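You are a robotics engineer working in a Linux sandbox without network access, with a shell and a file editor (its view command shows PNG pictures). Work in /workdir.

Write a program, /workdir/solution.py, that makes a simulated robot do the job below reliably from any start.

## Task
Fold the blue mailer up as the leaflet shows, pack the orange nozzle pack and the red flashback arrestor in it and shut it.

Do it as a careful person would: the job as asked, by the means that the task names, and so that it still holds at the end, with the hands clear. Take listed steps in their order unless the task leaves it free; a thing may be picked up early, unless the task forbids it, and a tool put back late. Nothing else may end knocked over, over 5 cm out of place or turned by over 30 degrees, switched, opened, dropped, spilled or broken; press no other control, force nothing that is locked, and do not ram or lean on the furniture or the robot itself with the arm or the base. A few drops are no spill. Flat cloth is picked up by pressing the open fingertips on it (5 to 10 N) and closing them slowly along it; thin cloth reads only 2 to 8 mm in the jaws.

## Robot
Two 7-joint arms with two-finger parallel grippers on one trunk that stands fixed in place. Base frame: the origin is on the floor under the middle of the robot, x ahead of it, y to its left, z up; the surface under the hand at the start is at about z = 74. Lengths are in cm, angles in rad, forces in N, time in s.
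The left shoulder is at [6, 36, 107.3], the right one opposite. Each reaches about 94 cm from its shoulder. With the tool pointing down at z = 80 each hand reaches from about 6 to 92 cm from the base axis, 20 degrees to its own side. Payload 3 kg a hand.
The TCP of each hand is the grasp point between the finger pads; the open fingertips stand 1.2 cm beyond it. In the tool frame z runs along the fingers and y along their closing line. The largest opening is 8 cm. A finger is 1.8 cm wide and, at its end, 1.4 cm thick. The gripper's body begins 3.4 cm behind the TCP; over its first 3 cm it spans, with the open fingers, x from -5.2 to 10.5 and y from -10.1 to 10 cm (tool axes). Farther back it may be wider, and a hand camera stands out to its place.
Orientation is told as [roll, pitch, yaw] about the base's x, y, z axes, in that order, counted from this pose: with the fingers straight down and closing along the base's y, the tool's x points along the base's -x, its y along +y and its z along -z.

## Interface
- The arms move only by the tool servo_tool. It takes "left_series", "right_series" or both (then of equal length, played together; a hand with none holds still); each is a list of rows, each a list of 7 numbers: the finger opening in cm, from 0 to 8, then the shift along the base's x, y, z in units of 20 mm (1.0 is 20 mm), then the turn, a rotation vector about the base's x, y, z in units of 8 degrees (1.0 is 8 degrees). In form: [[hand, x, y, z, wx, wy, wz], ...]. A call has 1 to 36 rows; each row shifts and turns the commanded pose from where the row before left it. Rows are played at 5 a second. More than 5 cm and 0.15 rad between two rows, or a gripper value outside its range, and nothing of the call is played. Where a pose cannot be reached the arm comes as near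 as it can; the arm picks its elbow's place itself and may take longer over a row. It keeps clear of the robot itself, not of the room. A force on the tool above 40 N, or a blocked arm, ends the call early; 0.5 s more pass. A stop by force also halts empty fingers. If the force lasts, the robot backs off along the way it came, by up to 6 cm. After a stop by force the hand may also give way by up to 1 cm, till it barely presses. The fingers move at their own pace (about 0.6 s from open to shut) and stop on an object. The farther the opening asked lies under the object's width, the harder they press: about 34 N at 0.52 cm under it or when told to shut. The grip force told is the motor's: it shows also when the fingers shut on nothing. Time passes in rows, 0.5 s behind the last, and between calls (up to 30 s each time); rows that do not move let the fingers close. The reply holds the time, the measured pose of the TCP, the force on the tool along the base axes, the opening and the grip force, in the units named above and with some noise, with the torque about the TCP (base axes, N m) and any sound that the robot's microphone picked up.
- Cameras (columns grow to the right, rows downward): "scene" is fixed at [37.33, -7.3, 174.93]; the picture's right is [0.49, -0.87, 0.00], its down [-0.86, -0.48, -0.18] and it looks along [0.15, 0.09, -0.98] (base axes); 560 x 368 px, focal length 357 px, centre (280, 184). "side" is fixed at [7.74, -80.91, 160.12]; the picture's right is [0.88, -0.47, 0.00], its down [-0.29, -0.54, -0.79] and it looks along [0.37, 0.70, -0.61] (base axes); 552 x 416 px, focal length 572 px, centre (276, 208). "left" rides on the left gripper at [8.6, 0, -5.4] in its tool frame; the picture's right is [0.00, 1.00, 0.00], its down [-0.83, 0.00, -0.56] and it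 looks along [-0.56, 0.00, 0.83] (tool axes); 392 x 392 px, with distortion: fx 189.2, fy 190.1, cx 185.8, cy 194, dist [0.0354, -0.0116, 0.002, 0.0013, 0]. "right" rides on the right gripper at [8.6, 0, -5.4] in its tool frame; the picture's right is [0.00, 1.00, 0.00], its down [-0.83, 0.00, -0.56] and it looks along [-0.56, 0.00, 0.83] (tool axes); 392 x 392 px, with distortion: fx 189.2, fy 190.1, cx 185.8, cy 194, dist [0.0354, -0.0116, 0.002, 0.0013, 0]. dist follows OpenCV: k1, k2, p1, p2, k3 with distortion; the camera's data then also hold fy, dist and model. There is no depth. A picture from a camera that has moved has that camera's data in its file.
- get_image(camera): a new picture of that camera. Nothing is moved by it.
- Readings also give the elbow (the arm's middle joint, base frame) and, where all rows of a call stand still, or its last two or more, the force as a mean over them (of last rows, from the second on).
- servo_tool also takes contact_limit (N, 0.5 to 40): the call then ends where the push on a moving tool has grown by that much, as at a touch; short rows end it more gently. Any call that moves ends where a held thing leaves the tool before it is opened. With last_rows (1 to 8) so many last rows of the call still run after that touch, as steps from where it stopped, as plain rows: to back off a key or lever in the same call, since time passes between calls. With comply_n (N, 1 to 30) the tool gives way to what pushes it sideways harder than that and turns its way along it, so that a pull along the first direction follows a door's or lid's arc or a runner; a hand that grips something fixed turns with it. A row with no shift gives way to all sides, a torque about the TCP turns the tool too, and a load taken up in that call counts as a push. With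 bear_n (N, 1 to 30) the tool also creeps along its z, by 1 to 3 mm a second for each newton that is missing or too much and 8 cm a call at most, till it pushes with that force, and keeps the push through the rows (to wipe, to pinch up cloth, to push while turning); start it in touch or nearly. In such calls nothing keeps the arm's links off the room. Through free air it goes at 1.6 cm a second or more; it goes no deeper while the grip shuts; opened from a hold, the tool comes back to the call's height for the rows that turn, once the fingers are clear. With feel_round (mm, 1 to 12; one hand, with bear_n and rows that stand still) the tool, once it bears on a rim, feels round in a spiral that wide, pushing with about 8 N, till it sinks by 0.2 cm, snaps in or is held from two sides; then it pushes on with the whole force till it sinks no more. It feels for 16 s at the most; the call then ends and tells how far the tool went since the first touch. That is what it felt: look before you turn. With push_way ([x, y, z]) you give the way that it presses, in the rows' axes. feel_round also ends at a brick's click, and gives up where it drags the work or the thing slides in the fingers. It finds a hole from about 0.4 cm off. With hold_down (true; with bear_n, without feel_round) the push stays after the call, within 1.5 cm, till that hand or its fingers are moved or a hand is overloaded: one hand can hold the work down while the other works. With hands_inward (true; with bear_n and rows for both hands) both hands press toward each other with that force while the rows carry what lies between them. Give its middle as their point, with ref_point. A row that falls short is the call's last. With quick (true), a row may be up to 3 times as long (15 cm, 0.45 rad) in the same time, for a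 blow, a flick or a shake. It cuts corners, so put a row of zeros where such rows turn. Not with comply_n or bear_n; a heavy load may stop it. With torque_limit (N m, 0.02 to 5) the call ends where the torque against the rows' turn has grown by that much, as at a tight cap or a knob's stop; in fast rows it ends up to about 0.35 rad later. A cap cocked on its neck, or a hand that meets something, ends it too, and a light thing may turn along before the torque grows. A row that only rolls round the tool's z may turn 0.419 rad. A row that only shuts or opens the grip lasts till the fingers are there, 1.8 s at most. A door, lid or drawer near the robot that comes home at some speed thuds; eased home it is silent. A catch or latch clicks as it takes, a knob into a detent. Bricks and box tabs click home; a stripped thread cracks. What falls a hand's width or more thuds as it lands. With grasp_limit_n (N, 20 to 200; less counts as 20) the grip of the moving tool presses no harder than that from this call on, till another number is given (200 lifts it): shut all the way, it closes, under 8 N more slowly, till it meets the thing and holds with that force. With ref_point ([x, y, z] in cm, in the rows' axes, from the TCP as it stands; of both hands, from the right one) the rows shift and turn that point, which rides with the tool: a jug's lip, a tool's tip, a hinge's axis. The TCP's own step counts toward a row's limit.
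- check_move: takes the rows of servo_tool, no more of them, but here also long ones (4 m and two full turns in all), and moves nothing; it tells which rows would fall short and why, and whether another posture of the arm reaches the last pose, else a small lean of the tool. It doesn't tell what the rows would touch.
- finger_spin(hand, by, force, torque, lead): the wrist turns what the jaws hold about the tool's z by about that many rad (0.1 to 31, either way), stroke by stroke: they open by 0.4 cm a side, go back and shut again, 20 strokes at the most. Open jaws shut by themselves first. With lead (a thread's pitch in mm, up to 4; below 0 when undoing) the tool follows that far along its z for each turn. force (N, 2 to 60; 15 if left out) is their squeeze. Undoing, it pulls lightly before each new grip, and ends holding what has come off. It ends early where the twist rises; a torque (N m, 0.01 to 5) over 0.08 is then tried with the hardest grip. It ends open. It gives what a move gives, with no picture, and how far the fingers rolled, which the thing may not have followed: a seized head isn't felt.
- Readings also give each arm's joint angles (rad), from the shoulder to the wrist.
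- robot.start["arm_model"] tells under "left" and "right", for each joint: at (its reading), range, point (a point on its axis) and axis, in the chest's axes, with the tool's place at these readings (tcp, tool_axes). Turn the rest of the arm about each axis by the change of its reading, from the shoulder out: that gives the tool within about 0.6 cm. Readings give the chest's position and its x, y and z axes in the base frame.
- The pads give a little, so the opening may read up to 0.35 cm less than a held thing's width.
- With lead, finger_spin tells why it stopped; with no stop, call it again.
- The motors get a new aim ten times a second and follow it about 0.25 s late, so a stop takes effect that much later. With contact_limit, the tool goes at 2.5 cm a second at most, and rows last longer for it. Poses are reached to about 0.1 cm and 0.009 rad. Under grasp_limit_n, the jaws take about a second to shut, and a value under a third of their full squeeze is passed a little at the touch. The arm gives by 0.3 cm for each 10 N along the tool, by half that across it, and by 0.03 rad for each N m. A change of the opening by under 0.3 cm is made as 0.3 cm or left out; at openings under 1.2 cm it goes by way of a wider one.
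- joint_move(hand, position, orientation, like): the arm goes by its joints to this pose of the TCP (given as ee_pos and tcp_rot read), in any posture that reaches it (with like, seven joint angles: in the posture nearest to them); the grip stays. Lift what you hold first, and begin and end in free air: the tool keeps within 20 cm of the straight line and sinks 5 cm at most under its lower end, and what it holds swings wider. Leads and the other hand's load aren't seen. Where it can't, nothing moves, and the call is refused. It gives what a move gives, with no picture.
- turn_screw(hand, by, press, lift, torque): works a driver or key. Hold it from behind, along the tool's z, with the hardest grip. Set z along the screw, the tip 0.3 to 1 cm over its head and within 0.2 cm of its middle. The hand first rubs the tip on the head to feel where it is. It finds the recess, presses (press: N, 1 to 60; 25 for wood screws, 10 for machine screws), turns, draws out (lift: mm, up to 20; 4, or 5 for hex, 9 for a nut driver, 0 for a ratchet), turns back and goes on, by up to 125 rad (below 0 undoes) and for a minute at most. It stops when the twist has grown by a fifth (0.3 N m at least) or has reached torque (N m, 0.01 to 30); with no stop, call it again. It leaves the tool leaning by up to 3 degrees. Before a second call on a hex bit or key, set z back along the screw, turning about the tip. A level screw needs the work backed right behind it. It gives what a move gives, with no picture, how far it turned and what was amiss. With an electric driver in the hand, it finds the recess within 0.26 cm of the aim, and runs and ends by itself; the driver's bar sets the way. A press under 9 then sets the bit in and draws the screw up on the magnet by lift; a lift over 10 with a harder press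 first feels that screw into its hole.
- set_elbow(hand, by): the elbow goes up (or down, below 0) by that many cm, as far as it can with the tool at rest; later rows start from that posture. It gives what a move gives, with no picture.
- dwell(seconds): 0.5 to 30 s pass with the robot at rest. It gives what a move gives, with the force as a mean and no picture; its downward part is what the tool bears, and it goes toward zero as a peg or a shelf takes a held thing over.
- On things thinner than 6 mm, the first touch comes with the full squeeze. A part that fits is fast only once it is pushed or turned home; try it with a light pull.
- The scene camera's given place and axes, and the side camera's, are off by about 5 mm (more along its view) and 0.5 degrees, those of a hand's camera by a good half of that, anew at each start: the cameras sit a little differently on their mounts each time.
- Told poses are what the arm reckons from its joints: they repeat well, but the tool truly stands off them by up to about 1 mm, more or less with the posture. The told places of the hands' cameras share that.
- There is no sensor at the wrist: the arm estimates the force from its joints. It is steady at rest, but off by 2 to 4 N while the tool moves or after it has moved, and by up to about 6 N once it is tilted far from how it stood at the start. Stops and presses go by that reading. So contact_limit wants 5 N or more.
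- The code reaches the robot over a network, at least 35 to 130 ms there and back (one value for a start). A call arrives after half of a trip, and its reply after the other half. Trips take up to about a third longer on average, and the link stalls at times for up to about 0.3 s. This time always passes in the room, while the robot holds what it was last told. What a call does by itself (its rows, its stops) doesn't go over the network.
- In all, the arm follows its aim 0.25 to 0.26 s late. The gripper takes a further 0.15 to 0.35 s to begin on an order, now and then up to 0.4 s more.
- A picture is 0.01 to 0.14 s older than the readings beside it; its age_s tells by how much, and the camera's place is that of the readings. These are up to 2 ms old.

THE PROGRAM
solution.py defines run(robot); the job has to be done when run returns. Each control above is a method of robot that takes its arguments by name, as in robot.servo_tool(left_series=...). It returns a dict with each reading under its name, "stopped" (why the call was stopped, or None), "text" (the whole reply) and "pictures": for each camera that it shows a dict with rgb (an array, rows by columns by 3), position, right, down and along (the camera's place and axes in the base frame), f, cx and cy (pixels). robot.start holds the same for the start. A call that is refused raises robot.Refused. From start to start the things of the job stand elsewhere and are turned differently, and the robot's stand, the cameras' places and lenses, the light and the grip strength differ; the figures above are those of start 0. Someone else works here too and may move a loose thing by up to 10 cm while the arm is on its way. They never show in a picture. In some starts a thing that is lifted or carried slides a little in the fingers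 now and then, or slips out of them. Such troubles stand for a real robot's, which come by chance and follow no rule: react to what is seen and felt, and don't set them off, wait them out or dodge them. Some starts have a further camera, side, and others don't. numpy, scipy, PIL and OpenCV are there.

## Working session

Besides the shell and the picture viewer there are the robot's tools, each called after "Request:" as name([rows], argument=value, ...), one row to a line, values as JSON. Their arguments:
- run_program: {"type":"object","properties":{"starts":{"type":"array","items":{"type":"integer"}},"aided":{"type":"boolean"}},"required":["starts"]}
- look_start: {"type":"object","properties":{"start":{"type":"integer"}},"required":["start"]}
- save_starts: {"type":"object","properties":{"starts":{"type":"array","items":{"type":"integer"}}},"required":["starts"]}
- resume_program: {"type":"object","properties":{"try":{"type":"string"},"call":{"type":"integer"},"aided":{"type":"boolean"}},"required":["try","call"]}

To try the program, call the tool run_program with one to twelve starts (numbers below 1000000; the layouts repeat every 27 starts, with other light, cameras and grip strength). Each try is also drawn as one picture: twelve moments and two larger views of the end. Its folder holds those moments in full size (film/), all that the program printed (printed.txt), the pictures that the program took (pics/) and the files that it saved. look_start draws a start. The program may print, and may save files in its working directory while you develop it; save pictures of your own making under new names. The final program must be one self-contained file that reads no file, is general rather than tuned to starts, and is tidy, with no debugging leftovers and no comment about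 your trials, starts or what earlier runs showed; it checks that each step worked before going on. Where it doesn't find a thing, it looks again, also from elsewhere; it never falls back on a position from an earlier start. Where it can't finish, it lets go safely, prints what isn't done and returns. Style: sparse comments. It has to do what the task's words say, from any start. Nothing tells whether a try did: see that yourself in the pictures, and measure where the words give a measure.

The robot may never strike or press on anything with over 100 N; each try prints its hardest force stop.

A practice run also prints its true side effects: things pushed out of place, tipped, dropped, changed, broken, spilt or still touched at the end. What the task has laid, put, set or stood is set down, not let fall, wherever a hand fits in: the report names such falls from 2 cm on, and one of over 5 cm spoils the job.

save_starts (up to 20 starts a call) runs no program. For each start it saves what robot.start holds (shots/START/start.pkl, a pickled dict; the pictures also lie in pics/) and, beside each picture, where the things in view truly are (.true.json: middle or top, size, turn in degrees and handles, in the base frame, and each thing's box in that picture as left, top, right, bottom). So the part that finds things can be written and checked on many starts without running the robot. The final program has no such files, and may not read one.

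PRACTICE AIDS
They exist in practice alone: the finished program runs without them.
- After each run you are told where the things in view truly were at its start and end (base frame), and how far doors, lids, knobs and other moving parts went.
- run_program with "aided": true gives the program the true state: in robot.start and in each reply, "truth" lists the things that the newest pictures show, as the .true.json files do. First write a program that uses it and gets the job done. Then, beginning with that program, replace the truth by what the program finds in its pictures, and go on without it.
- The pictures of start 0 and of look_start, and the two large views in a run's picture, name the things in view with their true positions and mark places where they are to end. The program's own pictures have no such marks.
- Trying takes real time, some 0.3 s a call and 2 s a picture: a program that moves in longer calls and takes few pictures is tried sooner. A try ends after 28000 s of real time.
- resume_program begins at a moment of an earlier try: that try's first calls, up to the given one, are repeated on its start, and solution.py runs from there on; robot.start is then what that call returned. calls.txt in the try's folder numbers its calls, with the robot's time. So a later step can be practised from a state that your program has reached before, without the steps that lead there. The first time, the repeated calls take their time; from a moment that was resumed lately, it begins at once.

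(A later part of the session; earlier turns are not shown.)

```bash
cd /workdir; cat dev/see.py; cat dev/dbg.py
```

```text
WALL, HALF_X, HALF_Y, PIVOT = 6.3, 6.15, 9.8, 0.15
LID, LID_Y = 11.9, 8.7
LID_HINGE = vec(HALF_X, 0, PIVOT + WALL)
POSE = ['x', 'y', 'yaw']
STRIDE = {'x': 0.3, 'y': 0.3, 'yaw': 1.0}
EARS = [(name, s) for s in SIDES for name in ('front ear', 'back ear')]

Item = namedtuple('Item', 'name slot length width orange area')
ITEMS = (Item('nozzle pack', LEFT, 8.5, 4.2, True, 42), Item('flashback arrestor', RIGHT, 8.7, 2.2, False, 8))


class Panel:
    """A convex piece of the flat blank; x points to the lid, y to the left, and folds count upward."""

    def __init__(self, parent, hinge, axis, outline):
        self.parent, self.hinge, self.axis = parent, vec(*hinge, 0), vec(*axis, 0)
        self.corners = np.array([(x, y, 0.0) for x, y in outline])
        self.edges = np.roll(self.corners, -1, 0) - self.corners
        normals = np.cross(self.edges, [0, 0, 1]) / np.linalg.norm(self.edges, axis=1)[:, None]
        self.normals = normals * np.sign(normals[0] @ (self.corners[0] - self.corners.mean(0)))
        self.reach = (self.normals * self.corners).sum(1)

    def covers(self, points):
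        return (points @ self.normals.T <= self.reach).all(1)


def blank():
    def band(*half):
        return list(half) + [(x, -y) for x, y in half[::-1]]

    panels = {'floor': Panel(None, (0, 0), (0, 0), band((-HALF_X, HALF_Y), (HALF_X, HALF_Y))),
              'front': Panel('floor', (-HALF_X, 0), (0, 1), band((-12.45, 9.5), (-HALF_X, 9.5))),
              'back': Panel('floor', (HALF_X, 0), (0, -1), band((HALF_X, 9.5), (12.45, 9.5))),
              'lid': Panel('back', (12.45, 0), (0, -1), band((12.45, LID_Y), (24.35, LID_Y))),
              'tuck': Panel('lid', (24.35, 0), (0, -1), band((24.35, 8.3), (28.6, 8.25), (29.6, 7.55), (30.05, 6.6)))}
    ear = [(6.45, 9.5), (6.45, 14.7), (6.9, 15.25), (10.7, 15.25), (12.1, 12.55), (12.2, 9.5)]
    for s in SIDES:
        for name, parent, outline in (
                ('front ear', 'front', [(-x, y) for x, y in ear]),
                ('back ear', 'back', ear),
                ('outer', 'floor', [(-6.25, HALF_Y), (-6.25, 16.1), (6.25, 16.1), (6.25, HALF_Y)]),
                ('top', ('outer', s), [(-5.9, 16.1), (-5.9, 16.8), (5.9, 16.8), (5.9, 16.1)]),
                ('inner', ('top', s), [(-5.9, 16.8), (-5.6, 22.95), (5.6, 22.95), (5.9, 16.8)]),
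                ('wing', 'lid', [(12.8, LID_Y), (13.1, 10.2), (14.75, 12.2), (17.6, 14.1), (21.85, 14.15), (23.8, LID_Y)])):
            panels[name, s] = Panel(parent, (0, s * outline[0][1]), (s, 0), [(x, s * y) for x, y in outline])
    return panels


PANELS = blank()


def rim_points():
    """Points along the panels' outlines: panel number, place, outward direction, and whether the edge is a cut one."""
    rows = []
    for i, panel in enumerate(PANELS.values()):
        for corner, edge, out in zip(panel.corners, panel.edges, panel.normals):
            length = np.linalg.norm(edge)
            for along in steps(0.45, length - 0.45, 0.6) if length > 1.2 else ():
                p = corner + edge * along / length
                cut = not any(other.covers((p + 0.1 * out)[None])[0] for other in PANELS.values())
                tab = abs(p[1]) > 22.9 and 1.9 < abs(p[0]) < 4.5
                if not tab:
                    rows.append((i, p, out, cut))
    return [np.array(column) for column in zip(*rows)]


RIM_PANEL, RIM, RIM_OUT, RIM_CUT = rim_points()


def frames(state):
    """Rotation and shift of each panel into the base frame. The lid's angle is its angle to the table."""
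    out = {'floor': (turn('z', state['yaw']), vec(state['x'], state['y'], TABLE + PIVOT))}
    angles = [state[k] - (state['back'] if k == 'lid' else 0) for k in PANELS if k != 'floor']
    folds = Rotation.from_rotvec([p.axis * a * DEG for p, a in zip(list(PANELS.values())[1:], angles)]).as_matrix()
    for (name, panel), Q in zip(list(PANELS.items())[1:], folds):
        R, t = out[panel.parent]
        out[name] = R @ Q, t + R @ (panel.hinge - Q @ panel.hinge)
    return tuple(np.array(column) for column in zip(*out.values()))


def depths(placed, eye, points):
    """For each panel, the distance from the eye to its faces along the rays through the points."""
    rays = (points - eye) / np.linalg.norm(points - eye, axis=1)[:, None]
    nearest = np.full((len(PANELS), len(rays)), np.inf)
    for row, panel, R, t in zip(nearest, PANELS.values(), *placed):
        start, way = (eye - t) @ R, rays @ R
        for face in (-PIVOT, PIVOT):
            far = (face - start[2]) / (way[:, 2] + 1e-12)
            hit = (far > 0) & (far < row) & panel.covers(start + far[:, None] * way)
            row[hit] = far[hit]
    return nearest


class View:
    """A hand camera's picture; `mount` corrects the camera's told place (cm) and turn (degrees) in its own axes."""

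    FINGER = np.array([(210, 122), (126, 46), (70, 46), (70, 110), (124, 175), (210, 175)])

    def __init__(self, side, picture, mount):
        self.side, self.told = side, picture
        self.K = np.array([[picture['f'], 0, picture['cx']], [0, picture.get('fy', picture['f']), picture['cy']], [0, 0, 1]])
        self.dist = np.array(picture.get('dist', np.zeros(5)), float)
        self.remount(mount)
        self.rgb = cv2.GaussianBlur(np.asarray(picture['rgb'], np.float32), (0, 0), 0.6)
        r, g, b = np.moveaxis(self.rgb, 2, 0)
        self.blue = (b - r) / (b + r + 12)
        self.tone = b - 0.8 * r
        self.free = np.zeros(r.shape, np.uint8)
        self.free[3:364, 3:-3] = 1
        for s in SIDES:
            cv2.fillPoly(self.free, [np.int32(self.FINGER * (s, 1) + self.K[:2, 2])], 0)
        self.evidence = np.clip((self.blue - 0.15) * 10, -1, 1) * self.free

    def remount(self, mount):
        axes = np.array([self.told[k] for k in ('right', 'down', 'along')], float).T
        self.eye = np.array(self.told['position']) + axes @ mount[:3]
        self.axes = axes @ Rotation.from_rotvec(mount[3:] * DEG).as_matrix()

    def project(self, points):
        p = (points - self.eye) @ self.axes
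        x, y = np.moveaxis(np.clip(p[..., :2] / np.maximum(p[..., 2:], 0.1), -5, 5), -1, 0)
        k1, k2, p1, p2, k3 = self.dist
        r2 = np.minimum(x * x + y * y, 2.5)
        grow = 1 + r2 * (k1 + r2 * (k2 + r2 * k3))
        x, y = x * grow + 2 * p1 * x * y + p2 * (r2 + 2 * x * x), y * grow + p1 * (r2 + 2 * y * y) + 2 * p2 * x * y
        return np.stack([x, y], -1) * np.diag(self.K)[:2] + self.K[:2, 2]

    @staticmethod
    def sample(image, pixels):
        return map_coordinates(image, [pixels[..., 1], pixels[..., 0]], order=1, output=float)

    def silhouette(self, placed):
        mask = np.zeros(self.free.shape, np.uint8)
        for panel, R, t in zip(PANELS.values(), *placed):
            cv2.fillConvexPoly(mask, np.int32(self.project(panel.corners @ R.T + t) * 4), 1, shift=2)
        return mask

    def edges(self, placed, among=True):
        """The rim points where blue should be seen to end: their numbers, places in their panels and outward ways in the picture."""
        i = np.flatnonzero(np.ones(len(RIM), bool) & among)
        R, t = placed[0][RIM_PANEL[i]], placed[1][RIM_PANEL[i]]
        p, out, normal = np.einsum('nij,nj->ni', R, RIM[i]) + t, np.einsum('nij,nj->ni', R, RIM_OUT[i]), R[:, :, 2]
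        far = np.linalg.norm(p - self.eye, axis=1)
        ray = (p - self.eye) / far[:, None]
        facing, grazing = (normal * ray).sum(1, keepdims=True), (out * ray).sum(1, keepdims=True)
        across = np.sign(facing) * (facing * out - grazing * normal) / np.hypot(facing, grazing)
        shift = np.where(RIM_CUT[i, None], -PIVOT * np.sign(facing) * normal, PIVOT * across)
        inside, at_rim, outside = (depths(placed, self.eye, p + shift + way * across) for way in (-0.3, 0.06, 0.4))
        own = RIM_PANEL[i], np.arange(len(i))
        at_rim[own] = outside[own] = np.inf
        beyond = np.minimum(at_rim, outside).min(0)
        bare_cut = RIM_CUT[i] & (grazing[:, 0] < -0.5) & (beyond > far + 0.7)
        in_front = np.where(RIM_CUT[i], inside[own] < inside.min(0) + 0.01, np.abs(inside.min(0) - far) < 2) & np.isfinite(inside.min(0))
        pixel = self.project(p + shift)
        seen = in_front & (np.isinf(beyond) | bare_cut) & (np.abs(facing[:, 0]) > 0.08) & (self.sample(self.free, pixel) > 0.99)
        along = self.project(p + shift + 0.1 * np.cross(normal, out)) - pixel
        way = along[:, ::-1] * (1, -1) / (np.linalg.norm(along, axis=1, keepdims=True) + 1e-9)
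        way *= np.sign((way * (self.project(p + shift + 0.1 * across) - pixel)).sum(1, keepdims=True))
        return i[seen], (RIM[i] + np.einsum('nji,nj->ni', R, shift))[seen], pixel[seen], way[seen]

    def ends_of_blue(self, pixel, way, span):
        """How far along each way, within `span` pixels, blue ends, and how clearly (0 to 1)."""
        at = np.arange(-span - 2, span + 2.1, 0.25)
        line = pixel[:, None] + way[:, None] * at[:, None]
        tone, blue = self.sample(self.tone, line), self.sample(self.blue, line)
        drop = tone[:, 4:-12] - tone[:, 12:-4]
        clear = np.clip((blue[:, :-16] - 0.12) * 10, 0, 1) * np.clip((blue[:, :-16] - blue[:, 12:-4] - 0.05) * 6, 0, 1)
        clear *= (drop > 3) & (self.sample(self.free, line[:, 16:]) > 0.99)
        peak = np.zeros(drop.shape, bool)
        peak[:, 1:-1] = (drop[:, 1:-1] >= drop[:, :-2]) & (drop[:, 1:-1] > drop[:, 2:])
        merit = peak * clear * (1 - 0.5 * np.abs(at[8:-8]) / span)
        n, j = np.arange(len(pixel)), np.clip(merit.argmax(1), 1, drop.shape[1] - 2)
        a, b, c = drop[n, j - 1], drop[n, j], drop[n, j + 1]
        return at[8 + j] + 0.125 * np.clip((c - a) / (2 * b - a - c + 1e-6), -1, 1), (peak * clear)[n, j]

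    def spot(self, item):
        """Middle and direction (degrees) of an item in the base frame, or None."""
        r, g, b = np.moveaxis(self.rgb + 6, 2, 0)
        red, yellow = np.log(r / g), np.log(g / b)
        wood = (red > 0.05) & (yellow > 0.05) & (r > 40)
        if not wood.any():
            return None
        red, yellow = red - np.median(red[wood]), yellow - np.median(yellow[wood])
        vivid = (red > 0.22) & (r > 35) & (self.free > 0)
        count, labels = cv2.connectedComponents(cv2.dilate(vivid.astype(np.uint8), np.ones((5, 5))))
        found = []
        for label in range(1, count):
            blob = vivid & (labels == label)
            if blob.sum() < 15 or (np.median(yellow[blob] / red[blob]) > 0.2) != item.orange:
                continue
            hull = cv2.convexHull(np.argwhere(blob)[:, ::-1].astype(np.float32))
            rays = np.insert(cv2.undistortPoints(hull, self.K, self.dist)[:, 0], 2, 1, axis=1) @ self.axes.T
            if rays[:, 2].max() > -0.3:
                continue
            m = cv2.moments(np.float32(self.eye + rays * (TABLE + 1.1 - self.eye[2]) / rays[:, 2:])[:, :2].copy())
            if 0.4 < m['m00'] / item.area < 2:
                middle = vec(m['m10'] / m['m00'], m['m01'] / m['m00'], TABLE)
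                found.append((abs(np.log(m['m00'] / item.area)), middle, np.arctan2(2 * m['mu11'], m['mu20'] - m['mu02']) / 2 / DEG))
        return min(found, key=lambda f: f[0])[1:] if found else None


def agreement(views, state):
    """Blue pixels inside the mailer's silhouette, less the other pixels in it."""
    placed = frames(state)
    return sum(float(view.evidence[view.silhouette(placed) > 0].sum()) for view in views)


def climb(views, state, names, sizes=(4, 2, 1, 0.5)):
    """Pattern search for the best silhouette."""
    best = agreement(views, state)
    for size in sizes:
        better = True
        while better:
            better = False
            for name in names:
                for way in (1, -1):
                    while True:
                        trial = {**state, name: state[name] + way * size * STRIDE.get(name, 2.5)}
                        score = agreement(views, trial)
                        if score < best + 3:
                            break
                        state, best, better = trial, score, True
    return state, best


def swing(views, state, name, angles):
    """The angle of one flap at which its rim is seen best."""
    among = RIM_PANEL == list(PANELS).index(name)
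    scores = []
    for a in angles:
        placed = frames({**state, name: a})
        scores.append(sum((view.ends_of_blue(*view.edges(placed, among)[2:], 1.5)[1] - 0.3).sum() for view in views))
    return angles[int(np.argmax(scores))]


def refine(views, state, names, mounts=None):
    """Fits the named values, and the cameras' mounts if given, to the blue edges. Also returns the share of edges that fit."""
    start = np.array([state[n] for n in names] + [v for s in mounts or () for v in mounts[s]])
    spread = np.array([6 * STRIDE.get(n, 1.5) for n in names] + [0.3] * (len(start) - len(names)))

    def unpack(x):
        if mounts:
            mounts.update(zip(mounts, x[len(names):].reshape(-1, 6)))
            for view in views:
                view.remount(mounts[view.side])
        return {**state, **dict(zip(names, x))}

    x = start.copy()
    for span in (5, 4, 3, 2, 1.5, 1.5):
        placed, marks = frames(unpack(x)), []
        for view in views:
            i, local, pixel, way = view.edges(placed)
            offset, clear = view.ends_of_blue(pixel, way, span)
            marks.append((view, RIM_PANEL[i], local, pixel + offset[:, None] * way, way, clear))

        def misses(x):
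            R, t = frames(unpack(x))
            return np.concatenate([((view.project(np.einsum('nij,nj->ni', R[k], local) + t[k]) - pixel) * way).sum(1)
                                   for view, k, local, pixel, way, _ in marks])

        clear = np.concatenate([mark[-1] for mark in marks])
        miss = misses(x)
        slope = np.array([(misses(x + step) - miss) / 0.01 for step in 0.01 * np.eye(len(x))]).T
        step = np.zeros(len(x))
        for _ in range(4):
            weight = clear / (1 + ((miss + slope @ step) / (0.25 * span)) ** 2) / 0.6 ** 2
            step = np.linalg.solve(slope.T * weight @ slope + np.diag(spread ** -2.0), (start - x) / spread ** 2 - slope.T @ (weight * miss))
        x = x + step
    LAST[:] = marks, misses(x)
    return unpack(x), float(((clear > 0.3) & (np.abs(misses(x)) < 1)).sum() / max(len(clear), 60))


def locate(views, guesses, loose):
    """Fits the mailer's place and its loose flaps, starting from the best of the guesses."""
    ears = [name for name in loose if name in EARS]
    names = POSE + [name for name in loose if name not in EARS]
    fits = []
    for guess in guesses:
        shifted = ({**guess, 'x': guess['x'] + dx, 'y': guess['y'] + dy} for dx in steps(-12, 12, 3) for dy in steps(-15, 15, 3))
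        fits.append(climb(views, max(shifted, key=lambda state: agreement(views, state)), names))
    state, _ = refine(views, max(fits, key=lambda fit: fit[1])[0], names)
    for name in ears:
        state[name] = swing(views, state, name, steps(-50, 121, 3))
    return refine(views, state, names + ears)


LAST = []

import pickle,builtins
LOOKS=[]
def note(*a):
    if MOCK[0]: print(*a)
    else:
        with open('marks.txt','a') as f: print(*a,file=f)
MOCK=[0]
np.set_printoptions(precision=2, suppress=True, linewidth=200)
SH={'blue mailer front wall':'F','blue mailer back wall':'B','blue mailer lid':'Lid','blue mailer tuck flap':'T'}
for s_,c_ in (('left','l'),('right','r')):
    SH.update({f'blue mailer {s_} front ear':c_+'Fe',f'blue mailer {s_} back ear':c_+'Be',f'blue mailer {s_} outer wall':c_+'O',f'blue mailer {s_} wall top':c_+'T',f'blue mailer {s_} inner wall':c_+'I',f'blue mailer {s_} lid wing':c_+'W'})
class Spy:
    def __init__(s,robot,split=0):
        s.e={}; s.shown={}; s.w=''; s.r=robot; s.start=robot.start; s.Refused=robot.Refused; s.mock=type(robot).__name__=='Sim'; MOCK[0]=s.mock; s.log=[]; s.tag=''; s.tr={}; s.n=0; s.split=split; s.last=robot.start; s.O0=None; s.done=0; s.see(robot.start)
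    def see(s,r):
        s.cur={t['name']:t for t in r.get('truth',[])}; s.tr.update(s.cur)
        if 'left_ee_pos' not in r: return r
        s.last=r; m=s.tr.get('blue mailer')
        ex=[l for l in r.get('text','').split('\n') if l and not l.startswith(('left_','right_','clock','chest','left joints','right joints','stops so far'))]
        if ex and s.n and 'as was asked' not in ex[0]: note('  NOTE',' '.join(ex)[:160])
        if m and not s.mock:
            s.O0=s.O0 or m['centre']
            s.log.append(dict(tag='',t=r['clock'],q={h:np.array(r[h+'_joint angles']) for h in('left','right')},pose={h:(np.array(r[h+'_ee_pos']),Rotation.from_euler('xyz',r[h+'_tcp_rot']).as_matrix()@DOWN) for h in('left','right')},g={h:r[h+'_grip_width'] for h in('left','right')},floor=(turn('z',m['yaw']+90),np.array(m['centre'])),ang=s.ang(),O0=s.O0,truth=s.cur))
        return r
    def ang(s): return {SH[k]:s.tr[k]['now'] for k in SH if k in s.tr}
    def __getattr__(s,name):
        def f(**k):
            s.n+=1; return s.see(getattr(s.r,name)(**k))
        return f
    def mark(s,rig,tag):
        log=s.r.log if s.mock else s.log
        for e in log[s.done:]: e['tag']=tag
        s.done=len(log); m=s.tr.get('blue mailer'); o=f"[{s.n}] {tag}"
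        for x in SIDES:
            e=rig.pose(x)[0]-rig.target(x)[0]
            if np.abs(e).max()>.1 and np.abs(e-s.e.get(x,0)).max()>.07: o+=f" {HAND[x][0]}e"+','.join('%.2f'%v for v in e)
            s.e[x]=e
        ch={k:a for k,a in s.ang().items() if abs(a-s.shown.get(k,0))>1.5 or (tag=='parked' and abs(a)>1.5)}; s.shown.update(ch)
        o+=' '+' '.join(f"{k}={a:.0f}"+('' if any(SH.get(n)==k for n in s.cur) else '?') for k,a in ch.items())
        w=' @%.1f,%.1f,%.1f y%.0f'%(*(np.array(m['centre'])-[0,0,74.15]),m['yaw']+90)+(f" t{m['tilt']}" if m['tilt'] else '')
        if w!=s.w: o+=w
        s.w=w
        if tag.startswith(('took','down','parked')):
            for n in('orange nozzle pack','red flashback arrestor'):
                if n in s.cur and abs(s.cur[n]['centre'][1]-m['centre'][1])<10: o+=' %s %s y%.0f t%s'%(n[:3],np.array(s.cur[n]['centre'])-m['centre'],s.cur[n]['yaw'],s.cur[n]['tilt'])
        note(o+(' || '+s.r.report() if s.mock else ''))
def snap(job,tag,cams=('left','right','scene')):
    spy=job.rig.robot
    if spy.mock: return
    pics={}; seen={}
    for c in cams: pics[c]=spy.get_image(camera=c)['pictures'][c]; seen.update(spy.cur)
    LOOKS.append(dict(tag=tag,pics=pics,seen=seen,truth=dict(spy.tr),reading={k:v for k,v in spy.last.items() if k not in('pictures','truth')}))
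def truth_look(job,tag=''):
    spy=job.rig.robot
    if tag!='no': snap(job,tag or job.stage)
    m=spy.tr['blue mailer']; job.rig.origin=vec(*m['centre'][:2],TABLE); job.rig.axes=turn('z',m['yaw']+90); job.ang.update(spy.ang())
def truth_find(job,name,s=None):
    spy=job.rig.robot
    if s: snap(job,name,(HAND[s],))
    t=spy.tr[name]; p,R=job.rig.local((vec(*t['centre'][:2],TABLE),turn('z',t['yaw']))); return p,(np.arctan2(R[1,0],R[0,0])/DEG+90)%180-90
def expect(job,**k):
    spy=job.rig.robot
    for n,v in k.items():
        if any(SH.get(x)==n for x in spy.cur) and spy.ang()[n]<v: raise Trouble('expected %s>%s'%(n,v))
def debug(robot,stages):
    spy=Spy(robot); Job.mark=lambda j,t:spy.mark(j.rig,t); Job.look=truth_look; Job.expect=expect; Job.find=truth_find
    job=Job(spy); job.look('no'); Job.snap=snap
    try:
        for st in stages:
            job.stage=st
            eval('job.'+st) if '(' in st else getattr(job,st)()
            note('== done',st,'calls',spy.n)
            if spy.mock: robot.dump(f'/workdir/viz/{st.split("(")[0]}.state')
    except Trouble as e:
        job.mark('TROUBLE'); print('TROUBLE',str(e)[:150])
    finally:
        if not spy.mock: snap(job,'end'); pickle.dump(LOOKS,open('looks.pkl','wb')); print(job.stage,' '.join('%s=%.0f'%x for x in spy.ang().items()))
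        pickle.dump(robot.log if spy.mock else spy.log,open('/workdir/viz/mock.pkl' if spy.mock else 'log.pkl','wb'))
```

```bash
cd /workdir; cat dev/pe.py dev/m.py dev/mm dev/x1.py dev/x2.py dev/lv.py dev/v.py dev/sb.py tr.py; cat dev/sim.py; cat dev/dry.py
```

```text
import sys,pickle,glob,time
for f in ('rig','see'): exec(compile(open(f'/workdir/dev/{f}.py').read(),f,'exec'))
np.set_printoptions(precision=2,suppress=True,linewidth=200)
NAME={'front':'front wall','back':'back wall','lid':'lid','tuck':'tuck flap'}
for s in SIDES:
    for k,v in {'front ear':'front ear','back ear':'back ear','outer':'outer wall','top':'wall top','inner':'inner wall','wing':'lid wing'}.items(): NAME[k,s]=HAND[s]+' '+v
def true_state(l):
    t=l['truth']; m=t['blue mailer']; st={k:t.get('blue mailer '+v,{}).get('now',0) for k,v in NAME.items()}
    st['lid']+=st['back']; st.update(x=m['centre'][0],y=m['centre'][1],yaw=m['yaw']+90.); return st
def looks(run): return pickle.load(open(sorted(glob.glob(f'/workdir/runs/{run}*/looks.pkl'))[-1],'rb'))
def views_of(l,mounts): return [View(s,l['pics'][HAND[s]],mounts[s]) for s in SIDES if HAND[s] in l['pics']]
def draw(view,state,sc=3,crop=None,span=1.5):
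    im=cv2.resize(np.ascontiguousarray(view.told['rgb'][...,::-1]),None,fx=sc,fy=sc,interpolation=cv2.INTER_CUBIC)
    i,local,pixel,way=view.edges(frames(state)); off,clear=view.ends_of_blue(pixel,way,span)
    for p,c,o in zip(pixel,clear,off): cv2.circle(im,tuple(np.int32(((p+.5)*sc-.5)*4)),5,(0,255,0) if c>.3 and abs(o)<.5 else (0,255,255) if c>.3 else (0,0,255),-1,cv2.LINE_AA,shift=2)
    return im if crop is None else im[crop[1]*sc:crop[3]*sc,crop[0]*sc:crop[2]*sc]
def tile(ims,n):
    H=max(i.shape[0] for i in ims); W=max(i.shape[1] for i in ims); out=np.zeros(((len(ims)+n-1)//n*H,n*W,3),np.uint8)
    for k,i in enumerate(ims): out[k//n*H:k//n*H+i.shape[0],k%n*W:k%n*W+i.shape[1]]=i
    cv2.imwrite('/workdir/viz/a.png',out)
def calib(L):
    mounts={s:np.zeros(6) for s in SIDES}; V=views_of(L[0],mounts)+views_of(L[1],mounts); t=true_state(L[0])
    st={**{k:0. for k in t},'x':t['x']+1,'y':t['y']-1}
    st,_=climb(V,st,POSE); st,q=refine(V,st,POSE,mounts); return st,q,mounts,V,t
SH={'x':'x','y':'y','yaw':'yaw','front':'F','back':'B','lid':'L','tuck':'T'}
for s in SIDES:
    for k,v in {'front ear':'Fe','back ear':'Be','outer':'O','top':'T','inner':'I','wing':'W'}.items(): SH[k,s]=HAND[s][0]+v
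def diff(st,t,names): return ' '.join(f"{SH[k]}{st[k]-t[k]:+.2f}" if k in POSE else f"{SH[k]}{t[k]:.0f}{st[k]-t[k]:+.0f}" for k in names)
"""m.py start stages [state] : run in the mock"""
import sys,os; sys.path.insert(0,'/workdir/dev')
from sim import Sim
import view
G={}
for f in ['rig','job','dbg']+os.environ.get('X','').split(): exec(compile(open(f'/workdir/dev/{f}.py').read(),f,'exec'),G)
def go(start,stages,state=None,clear=True,**k):
    if state=='box': state='B=90,F=90,Lid=-36,'+','.join(c+k+'=90' for c in 'lr' for k in('O','T','I','Fe','Be'))
    if state and '=' in state: k['preset']=eval('dict(%s)'%state); state=None
    r=Sim(start,state=state and f'/workdir/viz/{state}.state',**k); G['debug'](r,stages.split(';'))
    if clear: view.clear(r.log)
    return r
if __name__=='__main__': go(int(sys.argv[1]),sys.argv[2],*sys.argv[3:4])
#!/bin/sh
cd /workdir; python3 dev/m.py "$@" | sed -E 's/ [lr]e-?0.0[0-9],-?0.0[0-9],0.[5-7][0-9]//; s/[lr].tip[+-]\|(floor|rI|lI)=([4-9]|10)( |$)//g' | cut -c1-220
def finish(self,s):
    rig=self.rig
    p,R=rig.target(s)
    rig.move({s:(None,None,1.5)},rest=4)
    self.mark('S 1.5 %.2f'%rig.width(s))
    rig.move({s:(vec(p[0],p[1],2.95),)},step=0.3,rest=2)
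    self.mark('S palm %.2f %s'%(rig.width(s),rig.reading[HAND[s]+'_wrist_force']))
    rig.move({s:(None,None,0)},rest=6,grasp_limit_n=20)
    self.mark('S palm %.2f %s'%(rig.width(s),rig.reading[HAND[s]+'_wrist_force']))
    rig.move({s:(None,None,1.5)},rest=4,grasp_limit_n=200)
    self.mark('S palm %.2f %s'%(rig.width(s),rig.reading[HAND[s]+'_wrist_force']))
    rig.move({s:(None,None,3)},rest=4)
    self.lift_off(s)
    self.mark('parked')
Job.finish=finish
def wg(self, s, lid, a=0.0, back=0.0, opening=None):
    Q, hinge = turn('z', s * a), vec(HALF_X, s * LID_Y, 13.75)
    R = Q @ sideways(s, TW[0]) @ turn('z', TW[2])
    return self.on_lid(lid, hinge + Q @ vec(0, 3.9 * s, 0) - back * R[:, 2], R, opening)
def tw(self,s):
    lid=TW[1]
    self.grip(s, lambda **k: wg(self,s, lid, **k), 4)
    self.rig.move({s: [wg(self,s, lid, a) for a in steps(0, TW[3], 6)]}, step=1.2, rest=1); self.mark('tw')
Job.tw=tw
import sys,pickle,glob,cv2,numpy as np
L=pickle.load(open(sorted(glob.glob(f'/workdir/runs/{sys.argv[1]}*/looks.pkl'))[-1],'rb'))
if len(sys.argv)<3: print([(i,l['tag'],list(l['pics'])) for i,l in enumerate(L)]); sys.exit()
ims=[]
for i in map(int,sys.argv[2].split(',')):
    for c in sys.argv[3].split(','):
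        if c not in L[i]['pics']: continue
        im=L[i]['pics'][c]['rgb'][...,::-1].copy()
        if c=='scene': im=cv2.resize(im[60:256,150:346],(392,392),interpolation=cv2.INTER_CUBIC)
        cv2.putText(im,f"{i} {L[i]['tag']} {c}",(4,14),0,.5,(0,255,255),1); ims.append(im)
n=int(sys.argv[4])
while len(ims)%n: ims.append(ims[0]*0)
cv2.imwrite('/workdir/viz/a.png',np.vstack([np.hstack(ims[i:i+n]) for i in range(0,len(ims),n)]))
import sys,glob,cv2,numpy as np,os
# usage: v.py run pattern cols scale
run=sys.argv[1]; d=sorted(glob.glob(f'/workdir/runs/{run}*'))[-1] if run!='-' else sorted(glob.glob('/workdir/runs/*'))[-1]
fs=[]
for p in sys.argv[2].split(','): fs+=sorted(glob.glob(f'{d}/{p}.png' if '/' in p else f'{d}/pics/{p}.png'))
cols=int(sys.argv[3]); sc=float(sys.argv[4])
crop=[int(x) for x in sys.argv[5].split(',')] if len(sys.argv)>5 else None
ims=[]
for f in fs:
    im=cv2.imread(f)
    if crop: im=im[crop[1]:crop[3],crop[0]:crop[2]]
    im=cv2.resize(im,None,fx=sc,fy=sc,interpolation=cv2.INTER_CUBIC if sc>1 else cv2.INTER_AREA)
    if im.mean()<90: im=(255*(im/255.)**0.75).astype(np.uint8)
    cv2.putText(im,os.path.basename(f)[:-4],(4,14),0,0.5,(0,255,255),1); ims.append(im)
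H=max(i.shape[0] for i in ims); W=max(i.shape[1] for i in ims)
rows=(len(ims)+cols-1)//cols; out=np.zeros((rows*H,cols*W,3),np.uint8)
for k,i in enumerate(ims): out[k//cols*H:k//cols*H+i.shape[0],k%cols*W:k%cols*W+i.shape[1]]=i
cv2.imwrite('/workdir/viz/a.png',out); print(d,len(fs),out.shape)
import sys,glob; sys.path.insert(0,'/workdir/dev')
from view import *
np.set_printoptions(precision=2,suppress=True,linewidth=200)
def bottom(a,c):
    O,T,I=[a[c+k]*D for k in 'OTI']; u=lambda x:np.array([np.cos(x),np.sin(x)])
    return np.array([9.8,.15])+6.3*u(O)+.7*u(O+T)+6.2*u(O+T+I)
for f in sorted(glob.glob(f'/workdir/runs/{sys.argv[1]}*/log.pkl')):
    log=load(f); print(f)
    for i,e in enumerate(log):
        if e['tag'].startswith(('S 160','S rock','S pinch','S press','S palm','S 1.')):
            c,h=('l','left') if e['pose']['left'][0][1]-e['floor'][1][1]>7.5 else ('r','right')
            print(' ',e['tag'][:12],c,[e['ang'].get(c+k) for k in 'OTI'],bottom(e['ang'],c),e['g'][h],e['pose'][h][0][2]-74)
import json,glob,pickle
def truth(s):
    d={}
    for f in glob.glob(f'shots/{s}/pics/*.true.json'):
        for t in json.load(open(f))['things']: d[t['name']]=t
    return d
if __name__=='__main__':
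  for s in range(27):
    d=truth(s); st=pickle.load(open(f'shots/{s}/start.pkl','rb'))
    print(s,[ (k,d[k].get('centre',d[k].get('top')),d[k]['size'],d[k]['yaw']) for k in d if 'size' in d[k] and 'inside' not in k], list(st['pictures']), st['chest position'], st['chest axes'][0])
"""Offline physics mock: blank with plastic creases, two sprung hands, same call interface as the robot."""
import sys; sys.path.insert(0,'/workdir/dev'); sys.path.insert(0,'/workdir')
import dry, numpy as np, mujoco, pickle, geo, cv2
from geo import V,PAN,HAND,D,Rot,fk,ik,M
R0=np.diag([-1.,1,-1])
from lib import SH
LONG={v:k for k,v in SH.items()}
WID=dict(F=19,B=19,Lid=17.4,T=16.6,Fe=5.8,Be=5.8,O=12.3,I=11.6,W=11.1)
wid=lambda k:WID[k] if k in WID else 11.6 if k[1:]=='T' else WID[k[1:]]
S=lambda v:' '.join('%.5f'%x for x in np.ravel(v))
def build(O,yaw,items,mu):
    assets=''
    def geom(name,P,extra):
        nonlocal assets
        lo,hi=P.min(0),P.max(0)
        if len(P)==8 and np.all(np.isclose(P,lo)|np.isclose(P,hi)): return f'<geom name="{name}" type="box" pos="{S((lo+hi)/200)}" size="{S((hi-lo)/200)}" {extra}/>'
        assets+=f'<mesh name="{name}" vertex="{S(P/100)}"/>'; return f'<geom name="{name}" type="mesh" mesh="{name}" {extra}/>'
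    def panel(k):
        par,pv,ax,_=PAN[k]; P=V[k].copy()
        if k[1:]=='I': P[:,1]=np.clip(P[:,1],-22.9,22.9)
        j='<freejoint name="floor"/>' if par is None else f'<joint name="{k}" pos="{S(np.r_[pv,0]/100)}" axis="{S(np.r_[ax,0])}" range="-60 178" damping="0.002" armature="2e-5" stiffness="0.1"/>'
        pos=f'pos="{S([O[0]/100,O[1]/100,.7415])}" euler="0 0 {yaw}"' if par is None else ''
        return f'<body name="{k}" {pos}>{j}'+geom(k,P,f'density="170" friction="{mu[0]}"')+''.join(panel(c) for c in PAN if PAN[c][0]==k)+'</body>'
    w=panel('floor'); act=''
    w+=f'<geom name="table" type="box" pos="{S([(O[0]+17)/100,0,.72])}" size=".353 .8 .02" friction="0.65"/>'
    for n,(c,a,sz,ms) in items.items(): w+=f'<body name="{n}" pos="{S(np.array(c)/100)}" euler="0 0 {a}"><freejoint name="{n}"/><geom name="{n}" type="box" size="{S(np.array(sz)/200)}" mass="{ms}" friction="0.6"/></body>'
    for h in 'lr':
        w+=f'<body name="{h}" gravcomp="1"><inertial pos="0 0 0" mass="2" diaginertia=".02 .02 .02"/>'
        for i,a in enumerate(('1 0 0','0 1 0','0 0 1')): w+=f'<joint name="{h}{i}" type="slide" axis="{a}"/>'; act+=f'<position joint="{h}{i}" kp="{3000 if i==2 else 2300}" kv="140"/>'
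        for i,a in enumerate(('1 0 0','0 1 0','0 0 1')): w+=f'<joint name="{h}{i+3}" axis="{a}"/>'; act+=f'<position joint="{h}{i+3}" kp="33" kv="1.6"/>'
        for k in HAND: w+=geom(f'{h}.{k}',V[f'{h}.{k}']@R0,'mass="0" friction="0.5"')
        for s,c in ((1,'+'),(-1,'-')):
            w+=f'<body name="{h}{c}" gravcomp="1"><inertial pos="0 0 0" mass=".1" diaginertia="1e-4 1e-4 1e-4"/><joint name="{h}{c}" type="slide" axis="0 {s} 0" range="0 .04" damping="60" armature="0.5"/>'+''.join(geom(f'{h}.{k}{c}',V[f'{h}.{k}{c}']@R0,f'mass="0" friction="{mu[1]}" condim="4"') for k in('tip','shank'))+'</body>'
            act+=f'<position joint="{h}{c}" kp="13000" forcerange="-35 35"/>'
        w+='</body>'
    return f'<mujoco><option timestep="0.001" integrator="implicitfast" cone="elliptic" impratio="10" noslip_iterations="3"/><default><geom solref="0.004 1" solimp="0.97 0.995 0.001"/></default><asset>{assets}</asset><worldbody>{w}</worldbody><actuator>{act}</actuator><contact><exclude body1="l+" body2="l-"/><exclude body1="r+" body2="r-"/></contact><equality><joint joint1="l+" joint2="l-"/><joint joint1="r+" joint2="r-"/></equality></mujoco>'
K=[k for k in PAN if k!='floor']
class Refused(Exception): pass
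class Sim:
    Refused=Refused
    def __init__(s,start=0,mu=(.5,1.0),tau=.0075,state=None,preset=None,verbose=True):
        from tr import truth
        import os; os.chdir('/workdir'); t=truth(start); st=pickle.load(open(f'/workdir/shots/{start}/start.pkl','rb')); s.O0=t['blue mailer']['centre']
        it={n:(t[k]['centre'],t[k]['yaw'],t[k]['size'],ms) for n,k,ms in (('pack','orange nozzle pack',.05),('arr','red flashback arrestor',.12))}
        if os.environ.get('IN'): it={n:(np.r_[s.O0[:2],75.3]+[.4,y,0],0,it[n][2],ms) for n,y,ms in (('pack',3.7,.04),('arr',-3.8,.1))}
        s.m=m=mujoco.MjModel.from_xml_string(build(s.O0,t['blue mailer']['yaw']+90,it,mu)); s.d=d=mujoco.MjData(m); s.verbose=verbose
        s.qa=np.array([m.joint(k).qposadr[0] for k in K]); s.jid=np.array([m.joint(k).id for k in K]); s.tau=tau*np.array([wid(k) for k in K])
        s.rest=np.zeros(len(K)); s.mx=np.full(len(K),12.); s.lock=set(); s.t=0; s.cmd={}; s.q={}; s.log=[]; s.eul={}; s.g={}; s.gc={}; s.tag=''
        s.ha={h:m.joint(h[0]+'0').qposadr[0] for h in M}; s.ca={'left':0,'right':8}
        for h in M:
            s.cmd[h]=(np.array(st[h+'_ee_pos']),Rot.from_euler('xyz',st[h+'_tcp_rot']).as_matrix()@R0); s.q[h]=np.array(st[h+'_joint angles']); s.eul[h]=np.zeros(3); s.g[h]=s.gc[h]=8.
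            s.aim(h,*s.cmd[h]); d.qpos[s.ha[h]:s.ha[h]+8]=d.ctrl[s.ca[h]:s.ca[h]+8]
        for k,a in (preset or {}).items():
            i=K.index(k); s.mx[i]=abs(a)/.6+8; s.rest[i]=np.sign(a)*.47*(s.mx[i]-12); d.qpos[s.qa[i]]=a*D
        if state:
            z=pickle.load(open(state,'rb')); d.qpos[:]=z.pop('qpos'); d.ctrl[:]=z.pop('ctrl'); s.__dict__.update(z)
        mujoco.mj_forward(m,d); s.gn=[m.geom(i).name for i in range(m.ngeom)]; s.con={}; s.start=s.reply()
    def dump(s,f): pickle.dump(dict(qpos=s.d.qpos.copy(),ctrl=s.d.ctrl.copy(),**{k:getattr(s,k) for k in('rest','mx','lock','t','cmd','q','eul','g','gc')}),open(f,'wb'))
    def aim(s,h,p,R):
        e=Rot.from_matrix(R@R0).as_euler('XYZ'); e=s.eul[h]+(e-s.eul[h]+np.pi)%(2*np.pi)-np.pi; s.eul[h]=e; c=s.ca[h]; s.d.ctrl[c:c+3]=p/100; s.d.ctrl[c+3:c+6]=e; s.d.ctrl[c+6:c+8]=s.gc[h]/200
    def pose(s,h): b=s.d.body(h[0]); return b.xpos*100,b.xmat.reshape(3,3)@R0
    def force(s,h): c=s.ca[h]; return -s.d.actuator_force[c:c+3].copy()
    def ang(s): return dict(zip(K,s.d.qpos[s.qa]/D))
    def tick(s):
        a=s.d.qpos[s.qa]/D; s.mx=np.maximum(s.mx,abs(a)); e=12+.53*(s.mx-12); s.rest=np.clip(s.rest,a-e,a+e)
        k=.82*s.tau*(s.mx/12)**.07/(e*D); s.sl=np.clip(getattr(s,'sl',a+1.5*np.sign(a)),a-1.5,a+1.5); k2=.18*s.tau/(1.5*D); r=(k*s.rest+k2*s.sl)/(k+k2); k=k+k2
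        for c in 'lr':
            i=[K.index(c+x) for x in 'OTI']
            if c not in s.lock and a[i[0]]>86 and a[i].sum()>266: s.lock.add(c); s.sound='a click'
            if c in s.lock: r[i]=90; k[i]=3
        s.m.jnt_stiffness[s.jid]=k; s.m.qpos_spring[s.qa]=r*D
        for h in M: s.gc[h]+=np.clip(s.g[h]-s.gc[h],-.14,.14); c=s.ca[h]; s.d.ctrl[c+6:c+8]=s.gc[h]/200
        mujoco.mj_step(s.m,s.d,10); s.t+=.01
    def contacts(s):
        f=np.zeros(6); tot={}
        for i in range(s.d.ncon):
            c=s.d.contact[i]; a,b=sorted((s.gn[c.geom1],s.gn[c.geom2]),key=lambda n:'.' not in n)
            if '.' not in a and (a=='table' or b=='table'): continue
            mujoco.mj_contactForce(s.m,s.d,i,f); tot[a,b]=tot.get((a,b),0)+f[0]
        for k,v in tot.items():
            if v>(.2 if '.' in k[0] else 4): s.con[k]=max(s.con.get(k,0),v)
    def snap(s):
        for h in M:
            s.q[h],e=dry.step(h,*s.cmd[h],s.q[h],it=8)
            if e>.3: s.con['REACH',h]=max(e,s.con.get(('REACH',h),0))
        b=s.d.body('floor'); s.log.append(dict(tag=s.tag,t=s.t,q=dict(s.q),pose={h:s.pose(h) for h in M},g={h:s.width(h) for h in M},floor=(b.xmat.reshape(3,3).copy(),b.xpos*100),ang=s.ang(),O0=s.O0,items={n:(s.d.body(n).xmat.reshape(3,3).copy(),s.d.body(n).xpos*100) for n in('pack','arr')}))
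    def width(s,h): a=s.ha[h]; return 100*(s.d.qpos[a+6]+s.d.qpos[a+7])
    def reply(s,stopped=None):
        r=dict(clock=round(s.t,1),stopped=stopped,text=getattr(s,'sound',''),pictures={}); s.sound=''
        for h in M:
            p,R=s.pose(h); r[h+'_ee_pos']=list(p); r[h+'_tcp_rot']=list(Rot.from_matrix(R@R0).as_euler('xyz')); r[h+'_wrist_force']=list(s.force(h)); r[h+'_grip_width']=round(s.width(h),2); r[h+'_joint angles']=list(s.q[h]); r[h+'_grip_force']=abs(s.d.actuator_force[s.ca[h]+6])
        def thing(n,name,off):
            b=s.d.body(n); R=b.xmat.reshape(3,3); return dict(name=name,centre=list(np.round(b.xpos*100,2)),yaw=round(np.arctan2(R[1,0],R[0,0])/D+off,1),tilt=round(np.arccos(min(1,R[2,2]))/D))
        fl=s.d.body('floor'); r['truth']=[thing('floor','blue mailer',-90),thing('pack','orange nozzle pack',0),thing('arr','red flashback arrestor',0)]+[dict(name=LONG[k],now=a) for k,a in s.ang().items()]
        return r
    def servo_tool(s,left_series=None,right_series=None,contact_limit=None,ref_point=None,**k):
        ser={h:x for h,x in(('left',left_series),('right',right_series)) if x is not None}; n=len(next(iter(ser.values()))); assert n<=36; stop=None; F0={h:s.force(h) for h in M}
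        for i in range(n):
            a={h:s.cmd[h] for h in ser}; nt=20
            for h in ser:
                row=np.array(ser[h][i]); assert np.linalg.norm(row[1:4])*2<=5.001 and np.linalg.norm(row[4:])*8*D<=.1501 and 0<=row[0]<=8,row; s.g[h]=row[0]
                if contact_limit: nt=max(nt,int(np.linalg.norm(row[1:4])*2/2.5*100))
            for j in range(1,nt+1):
                for h in ser:
                    row=np.array(ser[h][i]); s.cmd[h]=(a[h][0]+row[1:4]*2*j/nt,Rot.from_rotvec(row[4:]*8*D*j/nt).as_matrix()@a[h][1]); s.aim(h,*s.cmd[h])
                s.tick()
                if j%10==0: s.contacts()
                if j%5==0:
                    for h in M:
                        if s.con and np.linalg.norm(s.force(h))>40 and not stop: stop=f'stopped in row {i+1} ({h} hand): the force on the tool passed its limit'
                        if contact_limit and h in ser and np.linalg.norm(s.force(h)-F0[h])>contact_limit and i+j>10: stop='the force on the tool changed by as much as was asked'
                if stop: break
            s.snap()
            if stop:
                for h in ser: s.cmd[h]=s.pose(h); s.aim(h,*s.cmd[h])
                break
        return s.dwell(.5,stop)
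    def joint_move(s,hand,position,orientation,like):
        import dry; s.q[hand]=dry.nearest(hand,*s.cmd[hand],np.array(like))[0]; return s.reply()
    def dwell(s,seconds,stop=None):
        for j in range(int(min(seconds,1)*100)): s.tick()
        s.contacts(); s.snap(); return s.reply(stop)
    def get_image(s,camera): r=s.reply(); return dict(truth=r['truth'],pictures={camera:None})
    def report(s):
        c=s.con; s.con={}; return ' '.join(f'{a}|{b}={v:.0f}' if v>3 else f'{a}|{b}={v:.1f}' for (a,b),v in sorted(c.items()))
"""Kinematics-only robot: follows rows with a resolved-rate IK and logs the postures."""
import sys,os; sys.path.insert(0,'/workdir/dev'); sys.path.insert(0,'/workdir')
import numpy as np, pickle
from kin import M,fk,Rot
D=np.pi/180; R0=np.diag([-1.,1,-1])
W=np.ones(7)
def step(h,p,R,q,it=4,lim=.25):
    lo,hi=M[h]['range'].T; q=q.copy()
    for _ in range(it):
        pc,Rc,P,Ax,_T=fk(h,q); e=np.r_[(p-pc)/30,Rot.from_matrix(R@Rc.T).as_rotvec()]
        if np.linalg.norm(e)<1e-3: break
        J=np.vstack([np.cross(Ax,pc-P).T/30,Ax.T]); w=W.copy()
        for k in range(3):
            dq=w*(J.T@np.linalg.solve((J*w)@J.T+1e-5*np.eye(6),e)); bad=((q+dq<lo)|(q+dq>hi))&(w>1e-3)
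            if not bad.any(): break
            w[bad]=1e-4
        q=np.clip(q+dq*min(1,.3/np.abs(dq).max()),lo,hi)
    return q,np.linalg.norm(e)*30
def nearest(h,p,R,like):
    q=np.array(like,float)
    for _ in range(12):
        q,e=step(h,p,R,q,12); pc,Rc,P,Ax,_T=fk(h,q); J=np.vstack([np.cross(Ax,pc-P).T/30,Ax.T]); n=np.linalg.svd(J)[2][-1]; q=q+.7*n*(n@(like-q))
    return step(h,p,R,q,20)
class Refused(Exception): pass
class Dry:
    Refused=Refused
    def __init__(s,O,yaw=0,q=None):
        st=pickle.load(open('/workdir/shots/0/start.pkl','rb')); s.O=O; s.yaw=yaw; s.q=dict(q) if q else {h:np.array(st[h+'_joint angles']) for h in M}; s.cmd={h:fk(h,s.q[h])[:2] for h in M}; s.g={h:8 for h in M}; s.log=[]; s.calls=[]; s.t=0; s.tag=''; s.start=s.reply()
    def reply(s):
        r=dict(clock=s.t,stopped=None,text='heard: click, click',pictures={})
        for h in M: p,R=s.cmd[h]; r.update({h+'_ee_pos':list(p),h+'_tcp_rot':list(Rot.from_matrix(R@R0).as_euler('xyz')),h+'_wrist_force':[0,0,0],h+'_grip_width':max(s.g[h],.28),h+'_joint angles':list(s.q[h])})
        s.calls.append(dict(s.q)); return r
    def snap(s,e): s.log.append(dict(tag='',t=s.t,q=dict(s.q),pose=dict(s.cmd),g=dict(s.g),floor=(Rot.from_euler('z',s.yaw*D).as_matrix(),np.r_[s.O,74.15]),ang={},O0=s.O,err=e))
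    def servo_tool(s,left_series=None,right_series=None,**k):
        ser={h:x for h,x in(('left',left_series),('right',right_series)) if x is not None}
        for i in range(len(next(iter(ser.values())))):
            e={}
            for h in ser:
                row=np.array(ser[h][i]); s.g[h]=row[0]; n=2 if np.abs(row[1:]).max()>.6 else 1
                for _ in range(n):
                    s.cmd[h]=(s.cmd[h][0]+row[1:4]*2/n,Rot.from_rotvec(row[4:]*8*D/n).as_matrix()@s.cmd[h][1]); s.q[h],e[h]=step(h,*s.cmd[h],s.q[h])
            s.t+=.2; s.snap(e)
        return s.reply()
    def joint_move(s,hand,position,orientation,like):
        s.cmd[hand]=(np.array(position),Rot.from_euler('xyz',orientation).as_matrix()@R0); s.q[hand],e=nearest(hand,*s.cmd[hand],np.array(like)); s.snap({hand:e}); return s.reply()
    def dwell(s,seconds): return s.reply()
def load():
    G={}
    for f in ['rig','see','job']+os.environ.get('X','').split(): exec(compile(open(f'/workdir/dev/{f}.py').read(),f,'exec'),G)
    return G
def go(G,O,stages,yaw=0,q=None):
    r=Dry(O,yaw,q); done=[0]
    def mark(j,t):
        for e in r.log[done[0]:]: e['tag']=cur+':'+' '.join(w for w in t.split() if '.' not in w)
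        done[0]=len(r.log)
    def look(j,*a,**k): j.rig.origin=np.r_[O,74.]; j.rig.axes=G['turn']('z',yaw); j.ang.update(Lid=-33,B=89)
    G['Job'].find=lambda j,n,s=None:(np.array([8.,(34 if 'pack' in n else -32),0]),G.get('IY',0)); G['Job'].snap=lambda *a:0; G['Job'].mark=mark; G['Job'].look=look; job=G['Job'](r); job.look()
    for cur in stages.split(';'): eval('job.'+cur) if '(' in cur else getattr(job,cur)()
    return r
```

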